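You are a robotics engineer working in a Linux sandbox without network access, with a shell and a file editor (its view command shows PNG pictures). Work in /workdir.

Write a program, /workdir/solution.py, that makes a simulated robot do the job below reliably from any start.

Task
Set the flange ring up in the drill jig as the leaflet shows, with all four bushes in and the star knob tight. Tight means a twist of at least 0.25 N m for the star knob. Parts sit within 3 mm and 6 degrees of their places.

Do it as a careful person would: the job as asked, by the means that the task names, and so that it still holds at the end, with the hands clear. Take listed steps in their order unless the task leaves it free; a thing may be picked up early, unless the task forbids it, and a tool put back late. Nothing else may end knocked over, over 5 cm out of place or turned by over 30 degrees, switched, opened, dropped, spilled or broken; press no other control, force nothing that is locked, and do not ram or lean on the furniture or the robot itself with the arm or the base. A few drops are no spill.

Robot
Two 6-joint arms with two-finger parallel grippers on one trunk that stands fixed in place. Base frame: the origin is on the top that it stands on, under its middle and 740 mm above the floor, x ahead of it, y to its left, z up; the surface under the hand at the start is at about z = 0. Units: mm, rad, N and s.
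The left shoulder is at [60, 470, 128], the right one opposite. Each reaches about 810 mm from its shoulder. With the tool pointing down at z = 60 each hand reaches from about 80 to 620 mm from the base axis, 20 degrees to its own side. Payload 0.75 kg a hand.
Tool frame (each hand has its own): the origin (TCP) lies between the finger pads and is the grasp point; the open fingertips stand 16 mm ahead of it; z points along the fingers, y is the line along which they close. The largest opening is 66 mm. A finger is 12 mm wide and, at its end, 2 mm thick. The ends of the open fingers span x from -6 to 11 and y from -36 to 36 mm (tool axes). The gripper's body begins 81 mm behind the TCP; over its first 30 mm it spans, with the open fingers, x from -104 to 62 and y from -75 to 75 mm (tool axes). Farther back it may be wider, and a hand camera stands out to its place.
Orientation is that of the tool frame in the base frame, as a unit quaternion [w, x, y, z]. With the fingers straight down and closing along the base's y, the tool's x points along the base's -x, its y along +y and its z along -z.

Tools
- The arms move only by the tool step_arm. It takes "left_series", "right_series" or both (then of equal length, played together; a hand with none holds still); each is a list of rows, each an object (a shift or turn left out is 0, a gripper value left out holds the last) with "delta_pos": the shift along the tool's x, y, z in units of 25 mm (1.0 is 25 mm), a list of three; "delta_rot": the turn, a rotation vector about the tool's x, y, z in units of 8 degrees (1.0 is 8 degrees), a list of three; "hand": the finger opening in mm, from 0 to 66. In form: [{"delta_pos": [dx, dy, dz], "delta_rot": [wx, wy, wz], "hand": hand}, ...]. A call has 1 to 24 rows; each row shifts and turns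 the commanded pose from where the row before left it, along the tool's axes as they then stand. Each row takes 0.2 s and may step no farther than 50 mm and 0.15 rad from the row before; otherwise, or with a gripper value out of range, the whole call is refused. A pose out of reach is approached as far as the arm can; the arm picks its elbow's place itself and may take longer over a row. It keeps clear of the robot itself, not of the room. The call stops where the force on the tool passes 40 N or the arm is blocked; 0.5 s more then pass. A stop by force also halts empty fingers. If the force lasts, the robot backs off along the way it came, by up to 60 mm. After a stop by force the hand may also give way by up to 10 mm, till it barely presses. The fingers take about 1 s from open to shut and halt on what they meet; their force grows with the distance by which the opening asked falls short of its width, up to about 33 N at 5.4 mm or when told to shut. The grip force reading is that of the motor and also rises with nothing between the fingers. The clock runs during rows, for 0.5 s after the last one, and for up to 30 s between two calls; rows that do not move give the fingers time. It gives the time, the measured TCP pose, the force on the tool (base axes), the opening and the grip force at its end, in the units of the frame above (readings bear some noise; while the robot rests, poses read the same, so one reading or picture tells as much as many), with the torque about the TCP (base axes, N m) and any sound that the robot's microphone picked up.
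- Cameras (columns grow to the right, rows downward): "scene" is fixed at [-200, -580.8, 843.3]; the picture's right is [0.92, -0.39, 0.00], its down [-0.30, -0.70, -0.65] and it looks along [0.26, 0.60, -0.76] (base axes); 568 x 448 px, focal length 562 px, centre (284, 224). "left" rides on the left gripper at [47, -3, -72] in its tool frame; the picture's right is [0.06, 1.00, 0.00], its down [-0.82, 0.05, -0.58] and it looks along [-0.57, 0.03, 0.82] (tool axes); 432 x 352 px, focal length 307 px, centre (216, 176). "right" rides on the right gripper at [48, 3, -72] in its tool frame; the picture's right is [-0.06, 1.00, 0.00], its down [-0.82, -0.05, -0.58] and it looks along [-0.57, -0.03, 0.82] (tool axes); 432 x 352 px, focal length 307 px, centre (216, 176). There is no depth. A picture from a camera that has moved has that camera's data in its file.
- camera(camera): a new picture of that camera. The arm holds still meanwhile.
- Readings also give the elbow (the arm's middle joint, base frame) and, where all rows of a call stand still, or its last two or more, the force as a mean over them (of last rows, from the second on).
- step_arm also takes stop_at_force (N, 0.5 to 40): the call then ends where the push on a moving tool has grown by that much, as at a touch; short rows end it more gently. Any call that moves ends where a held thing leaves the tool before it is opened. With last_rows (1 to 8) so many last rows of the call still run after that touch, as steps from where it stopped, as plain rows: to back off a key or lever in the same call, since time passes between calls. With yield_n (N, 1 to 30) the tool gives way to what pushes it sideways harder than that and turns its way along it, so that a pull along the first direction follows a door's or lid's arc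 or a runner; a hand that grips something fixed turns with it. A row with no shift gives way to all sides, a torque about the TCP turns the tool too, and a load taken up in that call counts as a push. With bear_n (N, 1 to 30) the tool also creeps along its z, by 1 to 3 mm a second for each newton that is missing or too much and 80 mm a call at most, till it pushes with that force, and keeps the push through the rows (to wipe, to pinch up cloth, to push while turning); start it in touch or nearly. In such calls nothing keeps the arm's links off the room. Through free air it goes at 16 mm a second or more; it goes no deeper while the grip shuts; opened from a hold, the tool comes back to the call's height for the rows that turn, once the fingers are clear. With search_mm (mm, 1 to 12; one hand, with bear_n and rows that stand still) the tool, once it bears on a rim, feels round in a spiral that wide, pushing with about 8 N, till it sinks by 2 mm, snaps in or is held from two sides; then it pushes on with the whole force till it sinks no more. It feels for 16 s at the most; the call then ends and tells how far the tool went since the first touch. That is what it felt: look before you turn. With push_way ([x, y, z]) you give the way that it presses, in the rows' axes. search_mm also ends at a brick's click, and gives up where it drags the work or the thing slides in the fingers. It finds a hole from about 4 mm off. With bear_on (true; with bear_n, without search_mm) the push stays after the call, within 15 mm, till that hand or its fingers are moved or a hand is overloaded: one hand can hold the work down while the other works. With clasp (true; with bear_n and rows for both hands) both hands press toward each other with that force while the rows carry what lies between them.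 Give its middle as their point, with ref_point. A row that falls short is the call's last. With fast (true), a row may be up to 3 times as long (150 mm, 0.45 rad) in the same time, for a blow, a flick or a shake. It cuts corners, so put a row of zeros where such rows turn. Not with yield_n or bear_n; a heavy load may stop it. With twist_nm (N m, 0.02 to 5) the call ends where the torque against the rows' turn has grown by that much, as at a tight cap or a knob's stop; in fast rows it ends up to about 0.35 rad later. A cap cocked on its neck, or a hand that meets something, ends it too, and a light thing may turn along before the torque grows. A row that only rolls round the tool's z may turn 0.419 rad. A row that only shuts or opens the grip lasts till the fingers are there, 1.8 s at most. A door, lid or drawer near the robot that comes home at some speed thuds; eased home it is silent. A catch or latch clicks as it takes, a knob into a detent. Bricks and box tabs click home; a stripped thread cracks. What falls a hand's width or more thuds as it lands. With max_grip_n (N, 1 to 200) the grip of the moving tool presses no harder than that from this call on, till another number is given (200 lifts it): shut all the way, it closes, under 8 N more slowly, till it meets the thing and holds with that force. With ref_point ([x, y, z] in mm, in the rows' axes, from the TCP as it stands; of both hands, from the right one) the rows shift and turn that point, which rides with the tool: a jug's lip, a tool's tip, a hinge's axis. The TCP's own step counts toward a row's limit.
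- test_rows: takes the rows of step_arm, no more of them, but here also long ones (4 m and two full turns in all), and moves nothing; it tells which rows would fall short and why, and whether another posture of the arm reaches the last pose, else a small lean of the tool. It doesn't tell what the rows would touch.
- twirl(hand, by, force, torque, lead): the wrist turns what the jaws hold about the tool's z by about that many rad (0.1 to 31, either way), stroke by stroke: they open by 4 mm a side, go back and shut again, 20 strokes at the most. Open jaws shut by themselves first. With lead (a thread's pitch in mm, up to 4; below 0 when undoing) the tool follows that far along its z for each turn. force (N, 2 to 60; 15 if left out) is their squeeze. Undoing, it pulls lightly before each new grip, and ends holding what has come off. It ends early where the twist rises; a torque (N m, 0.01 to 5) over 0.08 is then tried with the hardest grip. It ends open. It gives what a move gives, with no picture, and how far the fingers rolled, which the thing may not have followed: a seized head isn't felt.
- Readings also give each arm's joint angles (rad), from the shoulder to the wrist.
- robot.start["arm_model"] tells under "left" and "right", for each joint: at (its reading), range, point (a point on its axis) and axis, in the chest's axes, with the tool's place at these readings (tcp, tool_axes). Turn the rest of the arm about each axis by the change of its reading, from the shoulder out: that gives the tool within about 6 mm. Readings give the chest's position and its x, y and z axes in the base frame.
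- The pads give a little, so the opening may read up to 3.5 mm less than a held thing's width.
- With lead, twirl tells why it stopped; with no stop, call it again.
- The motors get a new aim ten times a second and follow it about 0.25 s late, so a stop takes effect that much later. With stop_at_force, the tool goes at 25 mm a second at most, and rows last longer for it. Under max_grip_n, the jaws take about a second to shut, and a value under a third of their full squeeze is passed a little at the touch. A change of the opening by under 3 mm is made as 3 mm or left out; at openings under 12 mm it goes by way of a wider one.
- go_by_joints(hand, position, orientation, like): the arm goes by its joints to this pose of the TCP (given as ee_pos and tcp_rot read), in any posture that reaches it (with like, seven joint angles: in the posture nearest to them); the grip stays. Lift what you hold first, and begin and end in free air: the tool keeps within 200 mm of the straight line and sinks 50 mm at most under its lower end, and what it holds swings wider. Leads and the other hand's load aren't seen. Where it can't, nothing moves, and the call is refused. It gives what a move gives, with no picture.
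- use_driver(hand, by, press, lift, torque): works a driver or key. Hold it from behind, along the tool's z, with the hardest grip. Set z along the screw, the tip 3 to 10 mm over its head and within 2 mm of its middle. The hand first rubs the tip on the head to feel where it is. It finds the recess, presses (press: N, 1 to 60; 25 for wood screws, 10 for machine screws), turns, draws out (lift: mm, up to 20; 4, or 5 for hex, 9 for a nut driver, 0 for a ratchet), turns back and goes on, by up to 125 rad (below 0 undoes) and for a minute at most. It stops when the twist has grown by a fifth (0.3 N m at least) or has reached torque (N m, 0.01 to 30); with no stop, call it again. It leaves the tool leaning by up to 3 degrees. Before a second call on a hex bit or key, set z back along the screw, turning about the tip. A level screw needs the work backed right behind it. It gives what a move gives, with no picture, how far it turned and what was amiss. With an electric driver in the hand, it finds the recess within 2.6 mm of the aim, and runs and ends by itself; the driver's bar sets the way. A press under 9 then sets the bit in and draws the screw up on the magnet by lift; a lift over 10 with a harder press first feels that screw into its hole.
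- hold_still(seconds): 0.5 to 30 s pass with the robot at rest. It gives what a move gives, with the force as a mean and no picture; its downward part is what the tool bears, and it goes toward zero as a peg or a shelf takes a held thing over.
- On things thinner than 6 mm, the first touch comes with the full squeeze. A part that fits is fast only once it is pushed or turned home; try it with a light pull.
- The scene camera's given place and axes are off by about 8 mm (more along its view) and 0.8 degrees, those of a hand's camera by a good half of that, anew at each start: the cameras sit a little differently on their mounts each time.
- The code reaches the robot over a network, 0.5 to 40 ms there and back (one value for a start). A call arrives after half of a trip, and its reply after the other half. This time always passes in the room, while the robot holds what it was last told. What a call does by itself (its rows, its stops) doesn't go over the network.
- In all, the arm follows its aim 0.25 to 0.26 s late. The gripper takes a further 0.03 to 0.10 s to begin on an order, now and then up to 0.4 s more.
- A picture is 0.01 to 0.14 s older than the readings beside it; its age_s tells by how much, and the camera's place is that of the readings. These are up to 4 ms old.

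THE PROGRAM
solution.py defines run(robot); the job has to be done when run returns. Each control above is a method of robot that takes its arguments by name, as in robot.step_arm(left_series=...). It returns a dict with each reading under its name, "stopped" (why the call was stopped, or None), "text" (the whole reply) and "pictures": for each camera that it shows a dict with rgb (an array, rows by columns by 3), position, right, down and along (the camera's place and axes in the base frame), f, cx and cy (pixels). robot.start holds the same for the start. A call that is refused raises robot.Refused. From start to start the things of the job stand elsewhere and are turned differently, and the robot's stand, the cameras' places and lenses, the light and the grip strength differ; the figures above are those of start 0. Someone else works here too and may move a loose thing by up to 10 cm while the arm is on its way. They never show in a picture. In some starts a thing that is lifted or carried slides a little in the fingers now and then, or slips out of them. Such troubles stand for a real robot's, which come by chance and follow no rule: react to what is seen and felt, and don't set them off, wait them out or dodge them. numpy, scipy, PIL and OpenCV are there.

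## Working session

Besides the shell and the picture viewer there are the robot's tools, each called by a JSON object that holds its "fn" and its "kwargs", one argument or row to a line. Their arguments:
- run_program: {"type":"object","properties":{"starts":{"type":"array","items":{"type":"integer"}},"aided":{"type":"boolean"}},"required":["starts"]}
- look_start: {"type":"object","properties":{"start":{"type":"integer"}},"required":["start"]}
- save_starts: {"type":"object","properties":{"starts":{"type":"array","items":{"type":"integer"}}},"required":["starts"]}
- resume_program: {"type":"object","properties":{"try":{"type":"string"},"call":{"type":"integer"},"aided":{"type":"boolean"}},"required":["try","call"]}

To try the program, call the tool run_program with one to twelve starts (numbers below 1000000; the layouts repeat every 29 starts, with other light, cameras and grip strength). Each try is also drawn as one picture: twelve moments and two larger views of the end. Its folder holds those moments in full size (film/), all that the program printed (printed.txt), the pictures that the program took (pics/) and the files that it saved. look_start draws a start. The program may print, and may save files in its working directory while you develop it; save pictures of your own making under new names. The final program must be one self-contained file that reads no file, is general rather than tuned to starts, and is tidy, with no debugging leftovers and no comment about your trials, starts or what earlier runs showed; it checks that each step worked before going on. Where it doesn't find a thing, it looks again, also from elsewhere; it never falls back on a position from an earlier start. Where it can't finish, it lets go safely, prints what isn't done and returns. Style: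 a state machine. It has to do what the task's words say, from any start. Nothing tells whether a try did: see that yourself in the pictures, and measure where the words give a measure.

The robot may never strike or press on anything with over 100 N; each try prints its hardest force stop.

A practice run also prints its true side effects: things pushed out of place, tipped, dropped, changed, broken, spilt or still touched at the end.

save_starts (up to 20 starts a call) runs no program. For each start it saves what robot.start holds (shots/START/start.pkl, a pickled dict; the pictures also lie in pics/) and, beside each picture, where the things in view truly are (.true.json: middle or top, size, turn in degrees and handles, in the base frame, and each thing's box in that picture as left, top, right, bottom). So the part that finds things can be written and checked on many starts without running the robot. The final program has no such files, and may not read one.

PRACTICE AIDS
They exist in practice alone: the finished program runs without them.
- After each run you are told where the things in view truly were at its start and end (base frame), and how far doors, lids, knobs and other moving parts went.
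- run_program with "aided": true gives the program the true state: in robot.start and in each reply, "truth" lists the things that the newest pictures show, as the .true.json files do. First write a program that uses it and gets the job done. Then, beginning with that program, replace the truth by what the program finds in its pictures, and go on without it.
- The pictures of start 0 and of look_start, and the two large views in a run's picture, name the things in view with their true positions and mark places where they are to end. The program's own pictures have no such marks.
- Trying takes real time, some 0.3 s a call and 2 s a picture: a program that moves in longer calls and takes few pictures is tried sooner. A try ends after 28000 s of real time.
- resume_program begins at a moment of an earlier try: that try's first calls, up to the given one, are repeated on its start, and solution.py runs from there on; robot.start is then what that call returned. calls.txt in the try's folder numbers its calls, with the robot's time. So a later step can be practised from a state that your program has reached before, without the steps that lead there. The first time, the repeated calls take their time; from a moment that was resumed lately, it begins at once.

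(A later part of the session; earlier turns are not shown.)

```bash
cd /workdir; cat src/5_job.py
```

```text
# ---------------------------------------------------------------- the job

@dataclass
class Grasp:
    """How a part is held."""
    width: float              # between the shut fingers
    pinch: float              # height in the part at which the fingers press
    depth: float              # how far the fingertips go past that
    weight: float = 0.0
    offset: float = 0.0       # of the fingertips from the part's axis
    let_go: float = 0.0       # height over the seat at which the fingers run out of room

    @property
    def opening(self):
        return self.width + 12

    @property
    def loosened(self):
        return self.width + (6 if self.offset else 8)

    def pose(self, turn, lean, side=1):
        """The grip frame in the part's frame; a hand that leans reaches less deep."""
        return (level_pose(z=self.pinch, yaw=turn) @ make_pose((0, side * self.offset, 0), rot_y(lean))
                @ POINTING_DOWN @ level_pose(z=self.depth - 2.9 * abs(np.sin(2 * lean))))


@dataclass
class Step:
    """One part and where it goes."""
    part: Body
    grasp: Grasp
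    carrier: Body             # None for the bench
    seat: np.ndarray          # in the carrier's frame
    entry: float = 0.0        # height over the seat at which the part meets its guide
    done: bool = False

    @property
    def goal(self):
        return self.carrier.pose @ self.seat if self.carrier else self.seat

    @property
    def let_go(self):
        return self.grasp.let_go if self.carrier else 0.0

    @property
    def keyed(self):
        return self.carrier is not None and self.part.shape.period > np.pi


TRAVEL_HEIGHT = STUD_TOP + 40
LOOKOUTS = [(170, 170, 200, -95), (330, 250, 220, -175), (-30, 250, 220, 0), (250, 330, 230, -120),
            (60, 120, 220, 40), (300, 150, 220, 160), (170, 60, 220, -90), (260, 300, 230, 80)]
JIG_VIEWS = [(40, 70, 150, -125), (-30, 80, 140, -50)]
PARKING = (270, 400, 200, -20)
TURNS = np.arange(0, 360, 10) * DEG
LEANS = np.arange(-170, 181, 10) * DEG
THREAD_PITCH, THREAD_LENGTH = 1.5, 8.0
KNOB_TORQUE = 0.48            # as read in N m, with the wrist's own friction
MOST_TRIES, MOST_STROKES = 12, 30


def slack_for(body, across, up, tilt_deg, yaw_deg):
    return spread(across, up, tilt_deg, yaw_deg if body.shape.period else 0)


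class Job:
    """The state machine: each state is a method that returns the next one."""

    def __init__(self, robot):
        self.robot = robot
        self.jig, plate = Body("jig base", jig_shape()), Body("bush plate", plate_shape())
        boss, ring = Body("centring boss", boss_shape()), Body("flange ring", flange_shape())
        collar, knob = Body("thrust collar", collar_shape()), Body("star knob", knob_shape())
        buttons = [Body(f"rest button {number}", button_shape()) for number in (1, 2, 3)]
        bushes = [Body(f"drill bush {number}", bush_shape()) for number in (1, 2, 3, 4)]
        self.stands = {Body("bush stand", stand_shape(4)): bushes, Body("button stand", stand_shape(3)): buttons}
        self.loose = [self.jig, plate, ring, knob, collar, *self.stands, boss]
        self.steps = [
            *(Step(button, Grasp(16, 6, 3.5), self.jig, level_pose(x, y, JIG_TOP), 10)
              for button, (x, y) in zip(buttons, BUTTON_HOLES)),
            Step(boss, Grasp(24, 39, 8, weight=2), self.jig, level_pose(z=JIG_TOP), 78),
            Step(ring, Grasp(22, 11, 4, weight=6, offset=40, let_go=8), self.jig, level_pose(z=28), 14),
            Step(plate, Grasp(35, 20, 5, weight=3), self.jig, level_pose(z=44), 22),
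            *(Step(bush, Grasp(18, 7, 4), plate, level_pose(x, y, PLATE_TOP), 11)
              for bush, (x, y) in zip(bushes, BUSH_HOLES)),
            Step(collar, Grasp(36, 6.5, 3.5), self.jig, level_pose(z=72), 22),
            Step(knob, Grasp(46.5, 19, 6), self.jig, level_pose(z=84 + THREAD_LENGTH), 2),
        ]
        rigs = [HandRig(side, robot.start) for side in ("left", "right")]
        self.belief = Belief(rigs, [*self.loose, *buttons, *bushes])
        for stand, pegs in self.stands.items():
            for peg, x in zip(pegs, stand_slots(len(pegs))):
                self.belief.place(peg, stand, level_pose(x, 0, STAND_TOP), spread(0.6, 0.1, 0.3, 0))
        self.arms = [Arm(robot, rig, self.belief) for rig in rigs]
        self.arm = None
        self.step = self.steps[0]
        self.tries = Counter()
        self.hold = None              # the planned grip frame, in the part's frame
        self.turn = 0.0               # of the part about its axis, from the seat's own heading
        self.lost = self.last_seen = None
        self.strokes, self.tight = 0, False

    def run(self):
        state = self.survey
        while state:
            try:
                state = state()
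            except (Stopped, self.robot.Refused):
                state = self.report if state in (self.give_up, self.withdraw) else self.retry(self.recover)

    # ------------------------------------------------------------ helpers

    @property
    def part(self):
        return self.step.part

    @property
    def holding(self):
        return self.part.parent is self.arm.rig and 3 < self.arm.gap < self.step.grasp.width + 3

    def retry(self, state):
        self.tries[self.part] += 1
        return state if self.tries[self.part] <= MOST_TRIES else self.give_up

    def lose(self, body, last_seen):
        """Forget where a body is and go to seek it."""
        self.lost, self.last_seen = body, last_seen
        body.parent = body.local = None
        return self.retry(self.search)

    def mirrored(self, x, y, z, yaw_deg):
        """A pose given for the left hand, for the hand in use."""
        sign = np.sign(self.arm.rig.shoulder[1])
        return hand_pose(x, sign * y, z, sign * yaw_deg * DEG)

    def use(self, arm):
        if self.arm not in (None, arm):
            self.arm.travel(self.mirrored(*PARKING), TRAVEL_HEIGHT + 10)
        self.arm = arm

    def look(self):
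        """Take a picture and correct the arm's errors by what it shows of the jig."""
        view = self.arm.look()
        for body in [self.jig] + [step.part for step in self.steps if step.done]:
            if body.known:
                self.belief.track(view, body, spread(3, 0, 0, 2) if body is self.jig else None)
        view.camera = view.rig.camera(view.rig.errors)
        return view

    def views_of(self, point, height, count):
        """Pictures of a place from so many sides, taken by an arm that reaches it well."""
        x, y, z = point
        if abs(y) > 80:
            self.use(self.arms[int(y < 0)])
        poses = [hand_pose(x, y, height, yaw) @ level_pose(0.45 * (height - z)) for yaw in TURNS]
        costs = np.array([self.arm.awkwardness(pose, OPEN, self.obstacles()) for pose in poses])
        while count and costs.min() < UNFIT:
            best, count = costs.argmin(), count - 1
            costs[abs(wrap(TURNS - TURNS[best])) < 75 * DEG] = UNFIT
            self.arm.travel(poses[best], TRAVEL_HEIGHT, OPEN)
            yield self.look()

    def search_views(self):
        if self.last_seen is not None:
            yield from self.views_of(np.r_[self.last_seen[:2], 0], 170, 3)
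        for arm, lookout in itertools.product(sorted(self.arms, key=lambda arm: arm is not self.arm), LOOKOUTS):
            self.use(arm)
            arm.travel(self.mirrored(*lookout), TRAVEL_HEIGHT, OPEN)
            yield self.look()

    def confirm(self, body, pose):
        """Look at a supposed place of a body from close by and from two sides; tell whether it is there."""
        self.belief.place(body, None, pose, slack_for(body, 5, 5, 10, 10))
        seen = 0
        for view in self.views_of(pose[:3, 3], pose[2, 3] + 60 + body.shape.radius, 3):
            seen += self.belief.track(view, body, slack_for(body, 3, 3, 8, 8))
            if seen == 2:
                return True
        body.local = None
        return False

    def look_at_held(self):
        slack = slack_for(self.part, 2.5, 2.5, 6, 5)
        self.belief.loosen(self.part, slack / 12)
        return self.belief.track(self.look(), self.part, slack)

    def obstacles(self, but=None):
        return [(body.shape, body.pose) for body in self.belief.others(but)]

    def grip_for(self, height):
        """The hand's pose with the held part at this height over its seat."""
        return raised(self.step.goal, height) @ level_pose(yaw=self.turn) @ inverse(self.part.local)

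    def seat_costs(self, arm, holds):
        """Awkwardness of each hold at the seat. A finger inside the ring may brush the stud."""
        step, obstacles = self.step, self.obstacles(but=self.part)
        goal = raised(step.goal, step.let_go)
        return np.array([arm.awkwardness(goal @ level_pose(*hold[:2, 3] * step.let_go / 27) @ hold,
                                         step.grasp.loosened, obstacles) for hold in holds])

    def ways_to_hold(self):
        """Arms and holds that suit both the part's place and its seat, the handiest first."""
        step, grasp, pose, obstacles = self.step, self.step.grasp, self.part.pose, self.obstacles()
        turns = TURNS + np.arctan2(pose[2, 1], pose[2, 0])
        leans = [lean for lean in LEANS if all(abs(abs(lean) - tilt_of(end)) < 1 for end in (pose, step.goal))]
        ways = []
        for arm, lean, side in itertools.product(self.arms, leans, (1, -1) if grasp.offset else (1,)):
            holds = [grasp.pose(turn, lean, side) for turn in turns]
            costs = np.array([arm.awkwardness(pose @ hold, grasp.opening, obstacles) for hold in holds])
            if costs.min() < UNFIT:
                at_seat = self.seat_costs(arm, holds)
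                costs = costs + (at_seat if step.keyed else at_seat.min()) + (arm is not self.arm)
                ways += [way for way in zip(costs, [arm] * len(holds), holds) if way[0] < UNFIT]
        return [way[1:] for way in sorted(ways, key=lambda way: way[0])]

    def choose_turn(self):
        """Settle how the part is to be turned on its seat; tell whether there is a way."""
        step = self.step
        turns = np.zeros(1) if step.keyed else TURNS - yaw_of(self.hold)
        holds = [level_pose(yaw=turn) @ self.hold for turn in turns]
        costs = self.seat_costs(self.arm, holds)
        for index in np.argsort(costs)[:6]:
            if costs[index] < UNFIT and self.arm.can_reach(step.goal @ holds[index], TRAVEL_HEIGHT, step.grasp.loosened):
                self.turn = turns[index]
                return True
        return False

    def step_to_free_spot(self):
        """A step that lays the part where it can be taken well: upright, or on its side if it has fallen over."""
        part, grasp, obstacles = self.part, self.step.grasp, self.obstacles(but=self.part)
        tilt, lean = (np.pi / 2, 40 * DEG) if tilt_of(part.pose) > 1 else (0, 0)
        size = 1.5 * part.shape.radius + 25
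        arm = self.arm if self.holding else self.arms[int(part.pose[1, 3] < 0)]
        places = np.mgrid[80:301:44, 110:331:44, 5:6].reshape(3, -1).T * (1, np.sign(arm.rig.shoulder[1]), 1)
        rooms = np.minimum(self.belief.room_at(places, part), [room_clearance(place[None]) for place in places])
        spots = [level_pose(x, y, part.shape.depth(tilt), yaw) @ make_pose(rotation=rot_y(-tilt))
                 for x, y, _ in places[rooms >= min(size, rooms.max())] for yaw in TURNS[::3]]
        return Step(part, grasp, None,
                    min(spots, key=lambda spot: arm.awkwardness(spot @ grasp.pose(0, lean), OPEN, obstacles)))

    def knob_stroke(self):
        """The hand's pose on the knob from which it can turn farthest, and by how much."""
        arm, obstacles = self.arm, self.obstacles(but=self.part)
        x, y, z = self.part.pose[:3, 3]
        rolls = np.arange(140, -141, -10) * DEG
        grips = [level_pose(x, y, z) @ self.step.grasp.pose(arm.outward(x, y) + roll, 0) @ level_pose(FINGERTIPS[0, 3])
                 for roll in rolls]
        runs = itertools.groupby(grips, key=lambda grip: arm.awkwardness(grip, OPEN, obstacles) < UNFIT
                                 and room_clearance(transform(grip, hand_points(OPEN))) > 12)
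        longest = max((list(run) for free, run in runs if free), key=len, default=grips[10:19])
        return longest[0], (len(longest) - 1) * 10 * DEG

    # ------------------------------------------------------------ states

    def survey(self):
        """Find the things, and let each arm learn its errors from views of the jig."""
        for arm in self.arms:
            fingers = Body("fingers", fingers_shape(arm.gap))
            fingers.parent, fingers.local = arm.rig, np.eye(4)
            self.belief.track(View(self.robot.start["pictures"][arm.side], arm.rig, arm.gap), fingers)
        inner, outer = sorted(self.arms, key=lambda arm: abs(arm.grip[1, 3]))
        self.use(outer)
        for arm in (inner, outer):
            self.use(arm)
            calibrated = False
            for lookout in LOOKOUTS[:3]:
                arm.travel(self.mirrored(*lookout), TRAVEL_HEIGHT)
                view = self.look()
                for body in self.loose:
                    if not body.known:
                        self.belief.detect(view, body)
                if self.jig.known and not calibrated:
                    calibrated = True
                    for offset in JIG_VIEWS:
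                        arm.travel(level_pose(*self.jig.pose[:2, 3]) @ self.mirrored(*offset), TRAVEL_HEIGHT)
                        self.look()
        return self.choose

    def choose(self):
        """Take up the first step of the leaflet that is still open."""
        self.step = next((step for step in self.steps if not step.done), self.steps[-1])
        for body in (self.jig, self.part.parent, self.part):
            if body is not None and not body.known:
                return self.lose(body, None)
        if not self.step.done:
            return self.plan
        return self.inspect if self.tight else self.tighten

    def search(self):
        """Seek the lost body, first round where it was last, then all over the bench."""
        body, doubted = self.lost, []
        for view in self.search_views():
            if body in self.loose and self.belief.detect(view, body):
                if body is not self.part or self.confirm(body, body.pose):
                    return self.choose
            elif body is self.part:
                for pose in self.belief.sightings(view, body)[:2]:
                    if all(np.linalg.norm(pose[:2, 3] - place) > 12 for place in doubted):
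                        if self.confirm(body, pose):
                            return self.choose
                        doubted.append(pose[:2, 3])
        return self.give_up

    def plan(self):
        """Choose arm and hold. If none suits both ends, the part is first laid down elsewhere."""
        for arm, self.hold in self.ways_to_hold()[:25]:
            self.use(arm)
            if arm.can_reach(self.part.pose @ self.hold, TRAVEL_HEIGHT, self.step.grasp.opening) and self.choose_turn():
                return self.approach
        if self.step.carrier is None:
            return self.give_up
        self.step = self.step_to_free_spot()
        return self.retry(self.plan)

    def approach(self):
        """Bring the open fingers over the part, looking at it twice on the way."""
        arm, part = self.arm, self.part
        base = part.parent if part.parent in self.stands else part
        slack = slack_for(base, 12, 0, 0, 8)
        clear = part.shape.height - self.step.grasp.pinch + self.step.grasp.depth + 8

        def hover(back, aside):
            grip = part.pose @ self.hold
            return raised(grip @ level_pose(aside, 0, -back), (8 + aside) * np.hypot(*grip[:2, 2]))

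        arm.travel(hover(clear + 40, 25), TRAVEL_HEIGHT, OPEN)
        self.belief.loosen(base, slack / 5)
        for last in (False, True):
            view = self.look()
            if not self.belief.track(view, base, slack):
                return self.lose(base, base.pose[:3, 3])
            if base is not part and not self.belief.track(view, part):
                return self.lose(part if self.tries[part] > 1 else base, part.pose[:3, 3])
            if not last:
                arm.slide_to(hover(clear, 0), opening=self.step.grasp.opening)
        return self.pick

    def pick(self):
        arm, part, grasp = self.arm, self.part, self.step.grasp
        grip = part.pose @ self.hold
        if abs((inverse(grip) @ arm.grip)[1, 3]) > 4:
            return self.retry(self.plan)
        gripped = arm.lower(grip, 8) < 3.5
        if gripped:
            arm.trim(grip, 1.0)
            arm.set_fingers(0)
            gripped = abs(arm.gap - grasp.width + 1) < 3
        if not gripped:
            arm.shunned.append(grip)
            arm.set_fingers(grasp.opening)
            return self.retry(self.choose)
        self.belief.place(part, arm.rig, inverse(arm.grip) @ part.pose, slack_for(part, 1, 0.7, 1.5, 2))
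        arm.load = grasp.weight * (FINGERTIPS @ part.local)[:, 3]
        arm.slide_to(raised(arm.grip, 40), 10)
        return self.carry

    def carry(self):
        arm, step = self.arm, self.step
        self.look_at_held()
        if not self.holding:
            return self.retry(self.recover)
        self.choose_turn()
        over_stud = STUD_TOP - step.goal[2, 3]
        height = step.entry + 20 if step.seat[:2, 3].any() else over_stud + 18
        upright = POINTING_DOWN @ self.part.local
        hanging = self.part.shape.depth(tilt_of(upright)) - upright[2, 3]
        arm.travel(self.grip_for(height), max(self.grip_for(over_stud)[2, 3], STUD_TOP + hanging) + 25, step=30)
        return self.align

    def align(self):
        """Steer the part, as it is seen in the fingers, to just over its guide."""
        for above in (12, 4):
            self.look_at_held()
            self.arm.slide_to(self.grip_for(self.step.entry + above), 8)
        self.look_at_held()
        self.arm.trim(self.grip_for(self.step.entry + 4), 0.6)
        return self.insert if self.holding else self.retry(self.recover)

    def insert(self):
        """Lower the part into its guide and on to its seat; back out if it doesn't go."""
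        arm, step = self.arm, self.step
        end = step.let_go - 1
        for number, height in enumerate([*np.arange(step.entry - 7, end + 2, -25), end]):
            grip = self.grip_for(height)
            if arm.lower(make_pose(grip[:3, 3], arm.grip[:3, :3]), 8 if number else 3) > 4:
                arm.shunned.append(grip)
                arm.slide_to(raised(arm.grip, step.entry + 12 - height), 8)
                return self.retry(self.carry if self.tries[self.part] % 2 else self.align)
        return self.release

    def release(self):
        arm = self.arm
        self.last_seen = arm.grip[:3, 3]
        arm.unload()
        arm.set_fingers(self.step.grasp.loosened)
        arm.slide_to(raised(arm.grip, 45), 12)
        return self.verify

    def verify(self):
        """See that the part sits on its seat, from other sides too if need be."""
        step, part = self.step, self.part
        deviations = slack_for(part, 0.5, 0.4, 0.4, 0.5 if step.keyed else 15) * (1 if step.carrier else 4)
        self.belief.place(part, step.carrier, step.seat @ level_pose(yaw=self.turn), deviations)
        for view in itertools.chain([self.look()], self.views_of(step.goal[:3, 3], TRAVEL_HEIGHT, 2)):
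            if self.belief.track(view, part):
                step.done = True
                return self.choose
        return self.lose(part, self.last_seen)

    def tighten(self):
        """Turn the knob by one stroke: briskly while it runs free, by feel once it bears."""
        arm, knob = self.arm, self.part
        self.strokes += 1
        if self.strokes > MOST_STROKES:
            return self.give_up
        grip, sweep = self.knob_stroke()
        if np.linalg.norm((arm.grip - grip)[:3, 3]) > 9 or not arm.aim_is_sure:
            arm.travel(raised(grip, 25), TRAVEL_HEIGHT, OPEN)
            self.look()
            grip, sweep = self.knob_stroke()
        arm.travel(grip, 0)
        self.look()
        arm.trim(self.knob_stroke()[0], 1.0)
        arm.set_fingers(0)
        first, turned = arm.rig.joints[5], 0.0
        while turned < sweep - 0.1 and not self.tight:
            arm.roll(0.1)
            self.tight = arm.twist >= KNOB_TORQUE
            if arm.twist < 0.17:
                with suppress(Stopped):
                    arm.roll(sweep - turned - 0.1, twist_nm=0.15)
            turned = max(arm.rig.joints[5] - first, turned + 0.05)
        arm.set_fingers(self.step.grasp.opening)
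        knob.local = knob.local @ level_pose(z=-THREAD_PITCH * turned / (2 * np.pi), yaw=-turned)
        self.belief.loosen(knob, spread(0.1, 0.3, 0.1, 6))
        return self.choose

    def inspect(self):
        """See from two sides that the knob is down on the collar and no bush has left its hole."""
        self.belief.loosen(self.part, spread(0, 1, 0, 0))
        votes = Counter()
        for view in self.views_of(self.step.goal[:3, 3], TRAVEL_HEIGHT + 30, 3):
            for step in self.steps:
                match = self.belief.match(view, step.part)
                votes[step.part] += 2 if match.convincing else -int(match.share > 0.7)
        for step in self.steps:
            if votes[step.part] < -1:
                self.step, step.done = step, False
                return self.lose(step.part, step.goal[:3, 3])
        self.tight = self.part.local[2, 3] < self.step.seat[2, 3] - THREAD_LENGTH + 3
        return self.withdraw if self.tight else self.retry(self.tighten)

    def recover(self):
        """Go on after a move that was stopped, or after the part has left the fingers."""
        arm = self.arm
        if self.holding:
            arm.shunned.append(arm.grip)
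            return self.carry
        if self.part.parent is not arm.rig:
            arm.shunned.append(arm.grip)
            return self.choose
        self.last_seen = arm.grip[:3, 3]
        self.part.parent = self.part.local = None
        arm.unload()
        arm.set_fingers(self.step.grasp.loosened)
        arm.travel(raised(arm.grip, max(TRAVEL_HEIGHT - arm.grip[2, 3], 0)), TRAVEL_HEIGHT)
        return self.verify

    def give_up(self):
        """Put down what is still held."""
        if self.holding:
            self.step = self.step_to_free_spot()
            self.choose_turn()
            self.arm.travel(self.grip_for(10), TRAVEL_HEIGHT + 30, step=30)
            self.arm.lower(self.grip_for(0), 4)
            self.arm.set_fingers(self.step.grasp.opening)
        return self.withdraw

    def withdraw(self):
        self.use(None)
        return self.report

    def report(self):
        missing = [step.part.name + " in its place" for step in self.steps if not step.done]
        missing += [] if self.tight else ["star knob tight"]
        print("Not done: " + ", ".join(missing) if missing else "The flange ring is set up and the star knob is tight.")


def run(robot):
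    Job(robot).run()
```

```bash
cd /workdir; cat dev/wrap.py dev/p_drop.py dev/mock.py dev/sum.sh dev/seg.sh dev/mk.sh dev/pics.py dev/replay.py
```

```text
# ======================= development wrapper (not part of the final program)
import pickle as _pickle, traceback as _tb, time as _time
np.set_printoptions(precision=2,suppress=True,linewidth=220)
_LOG=[];_TXT=[]
def dbg(*a):
    _TXT.append(f'[{len(_LOG)-1}] '+' '.join(f'{x:.2f}' if isinstance(x,(float,np.floating)) else str(x) for x in a))
class _Rec:
    def __init__(s,r): s._r=r;s.start=r.start;s.Refused=r.Refused;_LOG.append(('start',{},r.start))
    def __getattr__(s,n):
        f=getattr(s._r,n)
        def g(**k):
            try: r=f(**k)
            except s.Refused as e:
                _LOG.append((n,k,'REFUSED '+str(e)));dbg('REFUSED',n,e);raise
            _LOG.append((n,k,r))
            if n not in('camera','test_rows'):
                extra=[l for l in r['text'].split('\n') if not l.startswith(('left_','right_','time_s','chest','left joints','right joints'))]
                if r.get('stopped') and 'torque grew' not in r['stopped'] or n not in('step_arm','go_by_joints') or not r.get('stopped') and len(' '.join(extra))>70: dbg('   TEXT',n,r.get('stopped'),' '.join(extra)[:400])
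            return r
        return g
_run=run
def run(robot):
    t0=_time.time()
    try: globals().get('probe',_run)(_Rec(robot))
    except BaseException: dbg(_tb.format_exc());print(_tb.format_exc()[-150:])
    finally:
        print('calls',len(_LOG),'pics',sum(e[0]=='camera' for e in _LOG),'real',round(_time.time()-t0))
        _pickle.dump(_LOG,open('log.pkl','wb'));open('dbg.txt','w').write('\n'.join(_TXT)+'\n')
def _patch(cls,name,after=None,before=None):
    f=getattr(cls,name)
    def g(s,*a,**k):
        if before: before(s,*a,**k)
        r=f(s,*a,**k)
        if after: after(r,s,*a,**k)
        return r
    g.__name__=name;setattr(cls,name,g)
_STATES='survey search approach pick carry align insert release tighten verify recover seek_fallen withdraw give_up inspect plan'.split()
for _n in _STATES:
    if hasattr(Job,_n): _patch(Job,_n,before=lambda s,*a,n=_n,**k:dbg('==',n,'|',s.part.name,s.arm and s.arm.side,'t',s.arm and s.arm.reply['time_s'],'tries',s.tries[s.part]))
_patch(Job,'retry',before=lambda s,st:dbg('RETRY',s.part.name,st.__name__))
def _fl(r,s,grips,*a,**k):
    g=grips[-1];dbg('  mv',g[:3,3].round(0),'miss',(s.grip-g)[:3,3].round(1),(to_twist(s.grip@inverse(g))[3:]/DEG).round(1),'F',s.reply[s.side+'_wrist_force'],'gap',s.gap)
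_patch(Arm,'follow',after=_fl)
_patch(Arm,'set_fingers',after=lambda r,s,o,**k:dbg('  fingers',o,s.gap,s.reply[s.side+'_gripper_force']))
def _mt(m,s,view,body,slack=None):
    tw=to_twist(inverse(m.guess)@m.pose)
    if m.share>.1: dbg('    m' if slack is None else '    M',body.name,m.convincing,'s',m.support,'q',m.quality,'sh',m.share,'c',m.colours[0],tw[:3].round(1),(tw[3:]/DEG).round(1))
_patch(Belief,'match',after=_mt)
_patch(Belief,'detect',after=lambda r,s,v,b:r and dbg('found',b.name,b.pose[:2,3].round(0),round(yaw_of(b.pose)/DEG)))
def _pl(r,s):
    if s.hold is not None: dbg('  plan',s.arm.side,r.__name__,'lean',round(np.arctan2(s.hold[2,0],-s.hold[2,2])/DEG),'roll',round(s.arm.roll_for(s.part.pose@s.hold)/DEG),round(s.arm.roll_for(s.step.goal@level_pose(yaw=s.turn)@s.hold)/DEG),'tilt',round(tilt_of(s.part.pose)/DEG),'' if s.step.carrier else 'NOTE detour')
_patch(Job,'plan',after=_pl)
_patch(Arm,'can_reach',after=lambda r,s,g,*a:r or dbg('NOTE unreachable',g[:3,3].round(0),_LOG[-1][2]['text'][20:150]))
_patch(Arm,'roll',after=lambda r,s,a,**k:dbg('  roll',a,s.twist))
_patch(Job,'confirm',after=lambda r,s,b,p:dbg('NOTE confirm',r,b.name,p[:3,3].round(0),round(tilt_of(p)/DEG),*((b.pose[:3,3].round(0),round(tilt_of(b.pose)/DEG)) if r else ())))
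import os as _os
_n=int(_os.getcwd().split('start')[-1]) if 'start' in _os.getcwd() else int(_os.environ.get('START',0))
if _n>=1000 and _n%2:
    _rng=np.random.default_rng(_n);_when={};_cnt=[None]
    def _arm_drop(s):
        if s.part not in _when:
            _when[s.part]=_rng.choice([0,1,2],p=[.15,.6,.25]) if _rng.random()<(.45 if s.part.shape.radius<10 else .3) else None
            _cnt[:]=[_when[s.part],s]
    _patch(Job,'pick',before=_arm_drop)
    _follow=Arm.follow
    def _f(s,grips,*a,**k):
        if _cnt[0] is not None and _cnt[1].holding:
            _cnt[0]-=1
            if _cnt[0]<0:
                _cnt[0]=None;n=int(_rng.uniform(.15,1)*len(grips))+1;aims,_=s.aims_for(grips[:n]);
                if n>2: s.play(aims[:-2])
                s.play(aims[-2:],min(s.gap+14,66));s.play([s.aim]*3);dbg('DROP',_cnt[1].part.name,s.grip[:3,3].round(0))
                s.slide_to(raised(s.grip,max(0,min(30,100-s.grip[2,3]))));s.set_fingers(0);raise Stopped('dropped')
        return _follow(s,grips,*a,**k)
    Arm.follow=_f
    _give=Job.give_up
    def give_up(s):
        if s.part.shape.radius<20 and not s.holding:
            dbg('NOTE skipped',s.part.name);print('skipped',s.part.name)
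            s.steps=[t for t in s.steps if t.part is not s.part];return s.choose
        return _give(s)
    Job.give_up=give_up
# smoke test: python3 dev/mock.py LAYOUT [START-for-drop-seed]; kinematic robot, oracle vision
import sys,os,pickle,types;sys.path.insert(0,'/workdir/dev');os.chdir('/workdir')
import t4
n=int(sys.argv[1]);os.environ['START']=sys.argv[2] if len(sys.argv)>2 else '0'
m=types.ModuleType('sol');sys.modules['sol']=m;exec(compile(open('solution.py').read(),'/workdir/solution.py','exec'),m.__dict__)
from core import *
truth={b.name:b.local for b in t4.setup(n).loose};J=[];rng=np.random.default_rng(int(os.environ['START']))
class R:
    class Refused(Exception): pass
    start=pickle.load(open(f'shots/{n}/start.pkl','rb'))
    def __init__(s): s.r={k:v for k,v in s.start.items() if k!='pictures'};s.r['text']='';s.aim={d:read_tool(s.start,d) for d in('left','right')};s.turn=0;s.shut=False
    def put(s,d,stop=None):
        arm=J[0].arms[d=='right'];q=joint_angles(arm.rig.shoulder,s.aim[d]);sag,fr=arm.softness(q);q=q+sag-arm.more_sag;q=np.clip(arm.rig.joints,q-fr,q+fr)
        T=tool_pose(arm.rig.shoulder,q);x,y,z,w=Rotation.from_matrix(T[:3,:3]).as_quat()
        s.r=dict(s.r,stopped=stop);s.r[d+'_ee_pos']=list(T[:3,3]);s.r[d+'_tcp_rot']=[w,x,y,z];s.r[d+'_torque']=[0,0,s.shut*.7*max(s.turn-34,0)];return s.r
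    def step_arm(s,twist_nm=None,**k):
        (d,rows),=k.items();d=d[:-7];assert len(rows)<=24;s.r=dict(s.r);s.r['time_s']+=.2*len(rows)+.5;t0=max(s.turn,34)
        for r in rows:
            assert np.linalg.norm(r['delta_pos'])<=2 and np.linalg.norm(r['delta_rot'])*8*DEG<=.15
            s.aim[d]=s.aim[d]@from_twist(np.r_[np.array(r['delta_pos'])*25,np.array(r['delta_rot'])*8*DEG])
            if 'hand' in r:
                assert 0<=r['hand']<=66;j=J[0];s.shut=r['hand']==0
                s.r[d+'_finger_gap']=r['hand'] or (0 if j.part.parent is j.arm.rig else j.step.grasp.width-1)
                if s.shut and j.part.parent is j.arm.rig:
                    t=rng.choice(j.part.shape.tilts);g=j.arm.grip
                    while True:
                        p=g[:2,3]+rng.normal(0,60,2)
                        if j.belief.room_at(np.array([[*p,5]]),j.part)[0]>j.part.shape.radius+3 and np.hypot(*p)>60: break
                    fallen[j.part]=level_pose(*p,j.part.shape.depth(t),rng.uniform(0,6.3))@make_pose(rotation=rot_y(t))
            if s.shut and J[0].step.done: s.turn+=r['delta_rot'][2]*8*DEG
            if twist_nm and s.turn>t0+.4: return s.put(d,'torque grew')
        return s.put(d)
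    def go_by_joints(s,hand,position,orientation,like):
        s.aim[hand]=read_tool({'x_ee_pos':position,'x_tcp_rot':orientation},'x');return s.put(hand)
    def test_rows(s,**k): assert len(list(k.values())[0])<=24;return {'text':'every row is in reach'}
    def camera(s,camera): return {'pictures':{camera:s.start['pictures'][camera]}}
fallen={}
init=m.Job.__init__
def i2(s,r): init(s,r);J.append(s)
m.Job.__init__=i2
def track(s,v,b,slack=None):
    if b in fallen:
        if np.linalg.norm((b.pose-fallen[b])[:3,3])>3: return False
        del fallen[b]
    return True
def detect(s,v,b):
    if b in fallen or truth[b.name] is None: return False
    s.place(b,None,truth[b.name],spread(1,1,1,1));return True
m.Belief.track=track;m.Belief.detect=detect;m.Belief.sightings=lambda s,v,b:[fallen[b]]
m.Belief.match=lambda s,v,b,slack=None:types.SimpleNamespace(convincing=True,share=1,support=1,quality=1)
os.chdir('/workdir/tmp');r=R();m.run(r);print('time',round(r.r['time_s']))
#!/bin/bash
# short account of a batch: dev/sum.sh NNN
for d in /workdir/runs/$1_start*; do echo "## ${d##*/}"; grep -E "RETRY|TEXT|REFUSED|DROP|NOTE|verify False|Error" $d/dbg.txt | sed -E 's/  +/ /g; s/the twist at the wrist rose to the torque asked for/TORQUE/g; s/fingers rolled/rolled/; s/; the commanded pose is now the measured one//' | cut -c1-${2:-150} | head -${3:-14}; done
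#!/bin/bash
# dev/seg.sh run from to [exclude regex]
awk -v a=$2 -v b=$3 '{n=substr($1,2)+0} n>=a&&n<=b' /workdir/runs/$1/dbg.txt | grep -vE "${4:-XXXX}" | sed -E 's/  +/ /g; s/\[ /[/g; s/ \]/]/g; s/\. / /g; s/\.\]/]/g; s/,//g' | cut -c1-${5:-150}
#!/bin/bash
# builds dev/core.py (final form) and solution.py (with logging when $1 is given)
cd /workdir; cat src/[0-9]_*.py > dev/core.py
if [ -n "$1" ]; then cat dev/core.py dev/wrap.py > solution.py; [ -f "$1" ] && cat "$1" >> solution.py; fi; true
# montage of logged pictures: pics.py run cols scale idx...
import sys,pickle,numpy as np,cv2
def montage(ims,cols,scale,out='/workdir/tmp/a.png'):
    T=[]
    for n,im,flip in ims:
        im=np.ascontiguousarray(im[::-1,::-1] if flip else im).astype(np.uint8);im=cv2.resize(im,(int(432*scale),int(352*scale)),interpolation=cv2.INTER_AREA if scale<1 else cv2.INTER_CUBIC)
        cv2.putText(im,str(n),(2,12),0,.42,(255,255,0));T.append(im)
    while len(T)%cols: T.append(T[0]*0)
    cv2.imwrite(out,np.vstack([np.hstack(T[i:i+cols]) for i in range(0,len(T),cols)])[...,::-1])
if __name__=='__main__':
    ims=[]
    for a in sys.argv[3:]:
        if '_' in a: L=pickle.load(open(f'/workdir/runs/{a}/log.pkl','rb'));r=a.split('start')[1];continue
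        i=int(a)
        while L[i][0]!='camera': i+=1
        (c,p),=L[i][2]['pictures'].items();ims.append((f'{r}:{i}',np.asarray(p['rgb']),c!='scene'))
    montage(ims,int(sys.argv[1]),float(sys.argv[2]))
# replays a logged run offline: python3 replay.py runs/NNN_startS [solution file]
import sys,pickle,os
class End(BaseException): pass
class Fake:
    class Refused(Exception): pass
    def __init__(s,L): s.L=L;s.i=0;s.start=L[0][2]
    def __getattr__(s,n):
        def g(**k):
            s.i+=1
            if s.i>=len(s.L) or s.L[s.i][0]!=n: raise End(f'diverged at {s.i}')
            if isinstance(s.L[s.i][2],str): raise s.Refused(s.L[s.i][2])
            return s.L[s.i][2]
        return g
def load(run,file=None):
    G={'__name__':'sol'};import types;m=types.ModuleType('sol');sys.modules['sol']=m;exec(open(file or run+'/solution.py').read(),m.__dict__)
    return m,Fake(pickle.load(open(run+'/log.pkl','rb')))
if __name__=='__main__':
    m,r=load(*sys.argv[1:]);os.chdir('/workdir/tmp');m.run(r)
```

```bash
cd /workdir; dev/sum.sh 017 140 12
```

```text
## 017_start0
[93] TEXT step_arm None left hand out of reach, approached as far as the arm can: row 23 (row 23: the arm would meet the robot's body; short
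[93] RETRY rest button 3 recover
[202] RETRY bush plate align
[212] RETRY bush plate carry
[283] RETRY drill bush 2 align
[294] RETRY drill bush 2 carry
[325] TEXT step_arm stopped in row 19 (right hand): the held thing left the tool heard: thud stopped in row 19 (right hand): the held thing 
[325] RETRY drill bush 3 recover
[338] RETRY drill bush 3 search
[348] NOTE confirm True drill bush 3 [ 80. -162. 21.] 0 [ 79. -167. 16.] 3
[372] RETRY drill bush 3 align
[389] RETRY drill bush 4 search
## 017_start1015
[51] DROP rest button 1 [196. 66. 129.]
[53] RETRY rest button 1 recover
[63] RETRY rest button 1 search
[71] NOTE confirm True rest button 1 [196. 84. 22.] 6 [196. 85. 26.] 6
[106] DROP rest button 2 [ 39. 287. 24.]
[108] RETRY rest button 2 recover
[117] RETRY rest button 2 search
[125] NOTE confirm True rest button 2 [ 39. 286. 16.] 6 [ 39. 285. 17.] 0
[153] TEXT step_arm None left hand out of reach, approached as far as the arm can: row 23 (row 23: the arm would meet the robot's body; shor
[153] RETRY rest button 3 recover
[169] DROP rest button 3 [155. 208. 131.]
[171] RETRY rest button 3 recover
## 017_start1051
[80] DROP rest button 2 [ 219. -226. 130.]
[82] RETRY rest button 2 recover
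[91] RETRY rest button 2 search
[99] NOTE confirm True rest button 2 [ 179. -128. 4.] 49 [ 168. -128. -0.] 65
[99] RETRY rest button 2 plan
[99] plan right plan lean 0 roll 4 126 tilt 65 NOTE detour
[99] plan right give_up lean 0 roll 4 126 tilt 65 NOTE detour
[99] NOTE skipped rest button 2
[123] RETRY rest button 3 align
[266] DROP drill bush 2 [259. -13. 130.]
[268] RETRY drill bush 2 recover
[277] RETRY drill bush 2 search
## 017_start1057
[51] DROP rest button 1 [ 198. -128. 132.]
[53] RETRY rest button 1 recover
[62] RETRY rest button 1 search
[70] NOTE confirm True rest button 1 [ 226. -186. 18.] 91 [ 228. -183. 20.] 88
[70] RETRY rest button 1 plan
[70] plan right plan lean 0 roll -121 -117 tilt 88 NOTE detour
[70] plan right give_up lean 0 roll -121 -117 tilt 88 NOTE detour
[70] NOTE skipped rest button 1
[85] DROP rest button 2 [164. -49. 122.]
[87] RETRY rest button 2 recover
[96] RETRY rest button 2 search
[104] NOTE confirm True rest button 2 [128. -57. 16.] 4 [128. -57. 16.] 1
## 017_start1093
[225] RETRY drill bush 1 align
[234] RETRY drill bush 1 carry
[246] RETRY drill bush 1 align
[285] RETRY drill bush 2 align
[343] DROP drill bush 4 [176. 75. 83.]
[345] RETRY drill bush 4 recover
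## 017_start13
[331] TEXT step_arm None left hand out of reach, approached as far as the arm can: row 1 (row 1: the arm would meet the robot's body; short 
[331] RETRY star knob recover
[336] TEXT step_arm None left hand out of reach, approached as far as the arm can: row 11 (row 11: the arm would meet the robot's body; shor
[336] RETRY star knob recover
[341] TEXT step_arm None left hand out of reach, approached as far as the arm can: row 11 (row 11: the arm would meet the robot's body; shor
[341] RETRY star knob recover
[346] TEXT step_arm None left hand out of reach, approached as far as the arm can: row 11 (row 11: the arm would meet the robot's body; shor
[346] RETRY star knob recover
[351] TEXT step_arm None left hand out of reach, approached as far as the arm can: row 11 (row 11: the arm would meet the robot's body; shor
[351] RETRY star knob recover
[356] TEXT step_arm None left hand out of reach, approached as far as the arm can: row 11 (row 11: the arm would meet the robot's body; shor
[356] RETRY star knob recover
## 017_start15
[176] RETRY bush plate search
[183] NOTE confirm True bush plate [ 224. -212. 2.] 0 [ 224. -212. 2.] 0
[261] RETRY drill bush 2 align
## 017_start7
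[117] NOTE unreachable [ -6. -99. 31.] l short: row 9, 10, 11, 12, 13, 14 (row 9: the arm would meet the robot's body; short by 6.0 mm and 0
[193] RETRY bush plate align
[225] RETRY drill bush 1 align
```

```bash
cd /workdir; dev/seg.sh 017_start0 186 222 "m rest|m centr|m flange|M jig" 160
```

```text
[186] mv [276 -164 15] miss [-0.8 0.4 -0.4] [-0 -0.1 0.1] F [0.9 0.7 1.3] gap 47.00
[187] fingers 0 35.60 32.50
[188] mv [275 -164 54] miss [0.5 -0.1 -1.6] [-0.3 0.1 -0.4] F [-0.4 0.4 -5.4] gap 35.60
[188] == carry | bush plate right t 309.40 tries 0
[189] m jig base False s 1.00 q 0.78 sh 0.13 c 0.62 [0 0 -0.1] [0 -0 -0]
[189] m bush plate True s 0.87 q 0.51 sh 0.50 c 0.85 [0.2 -1.2 0.1] [0.7 -0.1 0.4]
[189] M bush plate True s 0.93 q 0.49 sh 0.51 c 0.85 [0 -1 0] [0 -0.2 0.1]
[192] mv [154 60 126] miss [0.2 0.1 0.1] [-0.1 0.4 -0.2] F [2.1 8.8 -1.3] gap 35.60
[192] == align | bush plate right t 316.10 tries 0
[193] m bush plate True s 0.87 q 0.48 sh 0.51 c 0.85 [-0.2 0.2 -0.2] [-0.6 -0.1 -0.4]
[193] M bush plate True s 0.86 q 0.48 sh 0.51 c 0.85 [-0.3 0.2 -0.3] [-0.7 -0 0]
[194] mv [154 59 93] miss [-0.2 0.2 -1.4] [0.1 -0.1 0.1] F [2.2 8.1 -2.2] gap 35.60
[195] m bush plate True s 0.83 q 0.45 sh 0.51 c 0.85 [-0 0 -0] [0.1 -0 -0]
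[195] M bush plate True s 0.84 q 0.46 sh 0.51 c 0.85 [-0 0 -0] [0.1 0 -0]
[196] mv [154 59 85] miss [1.7 -0 0.7] [0.1 -0.1 -0.2] F [0.4 2.4 -0.8] gap 35.60
[197] m bush plate True s 0.81 q 0.46 sh 0.51 c 0.85 [0 -0 0] [-0 -0 0]
[197] M bush plate True s 0.81 q 0.46 sh 0.51 c 0.85 [0 -0 0] [-0 -0 0]
[198] mv [154 59 85] miss [0.6 -1.4 -0.7] [-0.4 -0.2 -0] F [0.1 -2.7 -2.2] gap 35.60
[199] mv [154 59 85] miss [-0.6 0.6 -0.6] [0.1 0.3 0.1] F [0.7 2.6 -1.9] gap 35.60
[199] == insert | bush plate right t 322.20 tries 0
[200] mv [154 59 74] miss [1.5 1.2 0.4] [0.6 0 0.1] F [-1.2 -0.4 -2.9] gap 35.60
[201] mv [154 59 58] miss [1.8 2.1 6.7] [0.5 -0.3 0.3] F [1.4 4.4 13.2] gap 35.60
[202] mv [156 62 99] miss [-0.6 0 3.7] [0.1 0.1 -0.3] F [-0.4 -1.0 -4.6] gap 35.60
[202] RETRY bush plate align
[202] == align | bush plate right t 327.80 tries 1
[203] m bush plate False s 0.48 q 0.32 sh 0.51 c 0.85 [-0.1 -0.4 0.6] [0.1 -0.8 -0.3]
[203] M bush plate True s 0.80 q 0.48 sh 0.51 c 0.85 [1.9 -0.7 0.4] [-1.1 -4 0.7]
[204] mv [154 60 92] miss [0.4 0.3 -2.1] [-0.1 -0.1 -0.1] F [1.8 6.8 -3.2] gap 35.60
[205] m bush plate True s 0.82 q 0.48 sh 0.50 c 0.85 [0 0 0] [-0.1 0.1 -0]
[205] M bush plate True s 0.79 q 0.47 sh 0.50 c 0.85 [-0 0 0] [0.1 -0 -0.5]
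[206] mv [154 60 84] miss [-0.1 -1.4 -0.6] [-0.3 -0.1 -0.1] F [0.3 -1.5 -6.6] gap 35.60
[207] m bush plate True s 0.79 q 0.47 sh 0.50 c 0.85 [0 0 0] [-0 0 0]
[207] M bush plate True s 0.77 q 0.46 sh 0.51 c 0.85 [-0.4 0.1 0.2] [-0.3 -0.8 -1.2]
[208] mv [154 60 84] miss [-0.3 -1 0.4] [-0.3 0.1 -0] F [-0.2 0.0 -4.5] gap 35.60
[209] mv [154 60 84] miss [-0.4 -0.7 0.4] [-0.1 0.1 0] F [0.0 -1.7 -5.1] gap 35.60
[209] == insert | bush plate right t 333.30 tries 1
[210] mv [154 60 73] miss [0.8 1.8 1.7] [0.4 -0.1 0] F [0.1 0.0 -1.5] gap 35.60
[211] mv [154 60 57] miss [1.2 3.1 10.4] [1.2 -0.2 0.3] F [0.4 -2.1 14.6] gap 35.60
[212] mv [156 63 103] miss [-0.2 0.5 -1.8] [-0.1 0.1 -0.1] F [-0.1 0.7 -5.6] gap 35.60
[212] RETRY bush plate carry
[212] == carry | bush plate right t 338.80 tries 2
[213] m bush plate False s 0.38 q 0.20 sh 0.50 c 0.73 [0.3 0 0.1] [-0.1 -0.4 0.1]
[213] M bush plate True s 0.90 q 0.49 sh 0.50 c 0.85 [2.2 -0.3 -0] [-1.6 -8.8 -2]
[215] mv [154 60 127] miss [-0.1 1.6 -8.5] [-0.4 0.2 -0.1] F [1.3 4.0 -1.6] gap 35.60
[215] == align | bush plate right t 342.30 tries 2
[216] m bush plate True s 0.88 q 0.47 sh 0.50 c 0.85 [0 0 0] [-0 -0.1 -0.1]
[216] M bush plate True s 0.88 q 0.47 sh 0.50 c 0.85 [0 0.1 0] [-0 -0.1 -0.1]
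[217] mv [154 60 93] miss [0.4 0.3 0.1] [0.1 -0.2 0.3] F [0.6 2.1 -2.4] gap 35.60
[218] m bush plate True s 0.89 q 0.47 sh 0.50 c 0.85 [-0 -0 0] [-0 -0 0]
[218] M bush plate True s 0.88 q 0.47 sh 0.50 c 0.85 [-0 -0 0] [-0 -0 0]
[219] mv [154 60 85] miss [0.6 1.3 3.9] [0.6 -0.1 -0.2] F [0.3 0.4 -1.1] gap 35.60
[220] m bush plate True s 0.91 q 0.49 sh 0.50 c 0.85 [-0 -0 -0] [0 0 0]
[220] M bush plate True s 0.92 q 0.49 sh 0.50 c 0.85 [-0 -0 -0] [0 0 0]
[221] mv [154 60 88] miss [-1.1 -2.6 -1.8] [-0.7 0.3 -0.1] F [-1.3 -2.3 -3.5] gap 35.60
[222] mv [154 60 87] miss [-0.6 -0.4 -0.3] [-0.2 0.2 0] F [-0.4 -3.0 -2.9] gap 35.60
[222] == insert | bush plate right t 348.20 tries 2
```

```bash
cd /workdir; ls runs | tr '\n' ' '; for r in runs/01[0-6]_start* runs/00[6-9]_start*; do echo "$r: $(grep -c '== insert' $r/dbg.txt 2>/dev/null) inserts; $(grep RETRY $r/dbg.txt 2>/dev/null | cut -d' ' -f3- | tr '\n' ';' | cut -c1-150)"; done
```

```text
003_start1 004_start0 005_start20 006_start20 007_start13 007_start20 007_start3 007_start7 008_start13 008_start20 008_start24 008_start7 009_start0 009_start20 010_start0 010_start13 010_start15 010_start16 010_start24 010_start25 010_start3 010_start7 011_start15 012_start15 013_start20 014_start20 015_start20 016_start0 016_start1015 016_start1051 016_start1057 016_start1093 016_start13 016_start15 016_start7 017_start0 017_start1015 017_start1051 017_start1057 017_start1093 017_start13 017_start15 017_start7 runs/010_start0: 18 inserts; rest button 3 recover;rest button 3 recover;rest button 3 recover;drill bush 3 align;drill bush 3 align;drill bush 3 align;drill bush 3 align;drill bu
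runs/010_start13: 13 inserts; rest button 3 align;rest button 3 align;rest button 3 align;rest button 3 align;rest button 3 align;rest button 3 align;rest button 3 align;rest butto
runs/010_start15: 13 inserts; centring boss search;drill bush 2 align;drill bush 2 align;drill bush 2 align;drill bush 3 align;drill bush 4 recover;drill bush 4 recover;drill bush 
runs/010_start16: 12 inserts; 
runs/010_start24: 6 inserts; rest button 3 align;flange ring search;bush plate recover;
runs/010_start25: 12 inserts; 
runs/010_start3: 13 inserts; rest button 3 align;rest button 3 align;rest button 3 align;rest button 3 align;rest button 3 align;rest button 3 align;rest button 3 align;rest butto
runs/010_start7: 13 inserts; drill bush 3 align;
runs/011_start15: 0 inserts; 
runs/012_start15: 0 inserts; 
runs/013_start20: 0 inserts; 
runs/014_start20: 0 inserts; 
runs/015_start20: 0 inserts; 
runs/016_start0: 0 inserts; 
runs/016_start1015: 0 inserts; 
runs/016_start1051: 0 inserts; 
runs/016_start1057: 0 inserts; 
runs/016_start1093: 0 inserts; 
runs/016_start13: 0 inserts; 
runs/016_start15: 0 inserts; 
runs/016_start7: 0 inserts; 
runs/006_start20:  inserts; 
runs/007_start13:  inserts; 
runs/007_start20:  inserts; 
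runs/007_start3:  inserts; 
runs/007_start7:  inserts; 
runs/008_start13:  inserts; 
runs/008_start20:  inserts; 
runs/008_start24:  inserts; 
runs/008_start7:  inserts; 
runs/009_start0: 0 inserts; 
runs/009_start20: 0 inserts; 
```

```bash
cd /workdir; dev/seg.sh 017_start0 222 232 "m rest|m centr|m flange|M jig" 160;  dev/seg.sh 017_start0 272 308 "m rest|m centr|m flange|M jig|m jig|M drill" 160
```

```text
[222] mv [154 60 87] miss [-0.6 -0.4 -0.3] [-0.2 0.2 0] F [-0.4 -3.0 -2.9] gap 35.60
[222] == insert | bush plate right t 348.20 tries 2
[223] mv [154 60 74] miss [1.4 1 4.7] [0.8 -0.2 -0.2] F [0.1 0.3 -2.1] gap 35.60
[224] mv [154 60 71] miss [0.6 0.8 4.5] [0.9 -0.2 0.2] F [0.8 0.9 -2.2] gap 35.60
[225] mv [154 60 58] miss [1 2.2 5] [0.6 -0.1 -0] F [0.2 -1.9 -0.8] gap 35.60
[226] mv [154 60 55] miss [1 2.1 4.2] [0.7 -0.1 -0] F [-0.3 -0.4 -2.5] gap 35.60
[226] == release | bush plate right t 354.70 tries 2
[228] fingers 43 43.50 0.10
[229] mv [155 62 105] miss [0.7 0.3 3.4] [0.3 -0.2 -0.3] F [0.2 -1.0 -1.5] gap 43.50
[229] == verify | bush plate right t 358.60 tries 2
[230] m bush plate True s 0.83 q 0.48 sh 0.52 c 0.90 [-0.5 0 -0.7] [-0 -0.4 -0.2]
[230] == plan | drill bush 1 right t 358.60 tries 0
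[232] plan right approach lean 0 roll 1 54 tilt 0 
[232] == approach | drill bush 1 right t 358.60 tries 0
[274] mv [181 89 90] miss [-1.7 -1.1 4.9] [1 -0.1 -0.2] F [0.3 1.7 0.7] gap 16.50
[274] == align | drill bush 2 right t 420.50 tries 0
[275] m bush plate True s 0.72 q 0.45 sh 0.34 c 0.80 [0.1 -0.1 -0.2] [0 -0.1 0.1]
[275] m drill bush 2 True s 0.86 q 0.64 sh 0.72 c 0.95 [-0.3 0 0.3] [-0.1 0.4 0]
[276] mv [182 89 82] miss [-0 -1.9 -2.9] [-0.7 0.3 0.2] F [-1.1 -4.4 0.1] gap 16.50
[277] m bush plate True s 0.77 q 0.45 sh 0.31 c 0.80 [0.5 -0.1 -0.2] [0.1 0 -0]
[277] m drill bush 2 True s 0.84 q 0.65 sh 0.72 c 0.95 [-0.1 0 0.2] [-0.1 0.2 0]
[278] mv [182 89 74] miss [-1.7 1.6 0.3] [-0 -0 0.3] F [2.0 8.7 1.1] gap 16.50
[279] m bush plate True s 0.86 q 0.49 sh 0.30 c 0.80 [-1.4 0.3 0.2] [0 0 -0.1]
[279] m drill bush 2 True s 0.86 q 0.69 sh 0.72 c 0.95 [-0.1 0 0.1] [-0 0.1 0]
[280] mv [182 89 74] miss [0.1 0.6 3.2] [0.4 -0.1 -0.1] F [-0.8 -2.9 -2.0] gap 16.50
[281] mv [182 89 77] miss [-0.6 -1.3 0.7] [-0.4 0.3 -0] F [-0.6 -1.8 -1.9] gap 16.50
[281] == insert | drill bush 2 right t 425.80 tries 0
[282] mv [182 89 63] miss [0.7 3 7.2] [0.9 -0.3 -0.1] F [-1.2 0.8 12.8] gap 16.50
[283] mv [182 92 89] miss [0.4 -1.5 5.4] [0.7 -0.1 0.1] F [0.8 4.4 -0.7] gap 16.50
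[283] RETRY drill bush 2 align
[283] == align | drill bush 2 right t 429.80 tries 1
[284] m bush plate True s 0.75 q 0.46 sh 0.31 c 0.80 [0.9 0.1 -0.8] [-0.1 -0.2 0.1]
[284] m drill bush 2 True s 0.86 q 0.66 sh 0.72 c 0.95 [-0 0 0.1] [-0 0 0]
[285] mv [182 89 82] miss [0.4 2.4 -2.4] [0.4 0 -0.2] F [0.1 2.0 1.4] gap 16.50
[286] m bush plate False s 0.31 q 0.17 sh 0.30 c 0.80 [0.1 0.5 -0.1] [-0 0 0]
[286] m drill bush 2 True s 0.84 q 0.66 sh 0.72 c 0.95 [-0 -0 0] [0.1 0 0]
[287] mv [182 89 74] miss [-0.3 2.6 3.1] [0.3 -0.2 0.2] F [2.3 9.1 0.5] gap 16.50
[288] m bush plate True s 0.76 q 0.46 sh 0.31 c 0.80 [-1.3 0 0.6] [0.1 -0 -0.1]
[288] m drill bush 2 True s 0.84 q 0.66 sh 0.72 c 0.95 [-0 0 0] [-0 0 0]
[289] mv [182 89 76] miss [-0.7 -0 0.6] [-0.1 0.1 0] F [1.0 3.3 -0.5] gap 16.50
[290] mv [182 89 77] miss [0.1 1.3 0.5] [0.3 -0.3 0] F [1.5 8.5 0.4] gap 16.50
[290] == insert | drill bush 2 right t 435.10 tries 1
[291] mv [182 89 63] miss [0.2 3.2 7.8] [1 -0 0] F [1.3 7.8 2.7] gap 16.50
[292] mv [182 89 60] miss [0.9 3.6 10.4] [1.5 -0.5 0.2] F [0.8 7.4 6.6] gap 16.50
[293] mv [182 89 57] miss [1.1 3.9 13.2] [1.7 -0.3 -0.2] F [1.0 3.0 18.5] gap 16.50
[294] mv [183 93 89] miss [0 1.1 -1.5] [0.4 0.3 -0.2] F [-1.5 -7.3 -2.5] gap 16.50
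[294] RETRY drill bush 2 carry
[294] == carry | drill bush 2 right t 443.10 tries 2
[295] m bush plate True s 0.74 q 0.45 sh 0.29 c 0.75 [-0.8 0.2 -0.3] [-0.1 -0.1 0.1]
[295] m drill bush 2 True s 0.84 q 0.66 sh 0.72 c 0.95 [-0 0 0] [-0 0 0]
[298] mv [181 88 90] miss [0.3 -2 1.4] [0.6 0.1 -0.3] F [-1.4 -5.0 -0.9] gap 16.50
[298] == align | drill bush 2 right t 453.30 tries 2
[299] m bush plate True s 0.71 q 0.48 sh 0.36 c 0.70 [0 -0.1 -0.2] [0.1 0.2 0]
[299] m drill bush 2 True s 0.89 q 0.73 sh 0.72 c 0.95 [0 -0 0.1] [-0.1 -0.2 0]
[300] mv [181 88 82] miss [-1.2 1.4 1.2] [0.5 0.1 0] F [0.3 -1.0 0.1] gap 16.50
[301] m bush plate True s 0.70 q 0.42 sh 0.36 c 0.70 [0.1 -0 0.1] [0.1 0.2 0]
[301] m drill bush 2 True s 0.92 q 0.74 sh 0.72 c 0.95 [-0 -0 0.1] [-0.1 -0.2 0]
[302] mv [181 88 74] miss [-2 1.2 0.5] [-0.1 0 0.4] F [2.7 10.2 0.7] gap 16.50
[303] m bush plate True s 0.80 q 0.42 sh 0.32 c 0.70 [0 -0 0.1] [0.1 0.1 0.1]
[303] m drill bush 2 True s 0.97 q 0.78 sh 0.72 c 0.95 [-0 -0 0.1] [-0.1 -0.2 -0]
[304] mv [181 89 74] miss [-0.2 0.5 1] [0.3 -0 0] F [2.2 6.9 0.6] gap 16.50
[304] == insert | drill bush 2 right t 457.40 tries 2
[305] mv [181 89 63] miss [0.6 0.7 4.9] [0.6 -0.1 0] F [1.6 7.5 0.7] gap 16.50
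[306] mv [181 89 60] miss [0.5 -0.2 1] [0.3 -0.1 0] F [1.7 2.0 2.0] gap 16.50
[307] mv [181 89 58] miss [0.2 -0.2 2.2] [-0.1 -0.1 -0.1] F [0.9 -0.2 4.8] gap 16.50
[308] mv [181 89 55] miss [0.5 0.4 4.7] [0.3 -0.1 0.3] F [0.4 1.0 13.3] gap 16.50
[308] == release | drill bush 2 right t 463.50 tries 2
```

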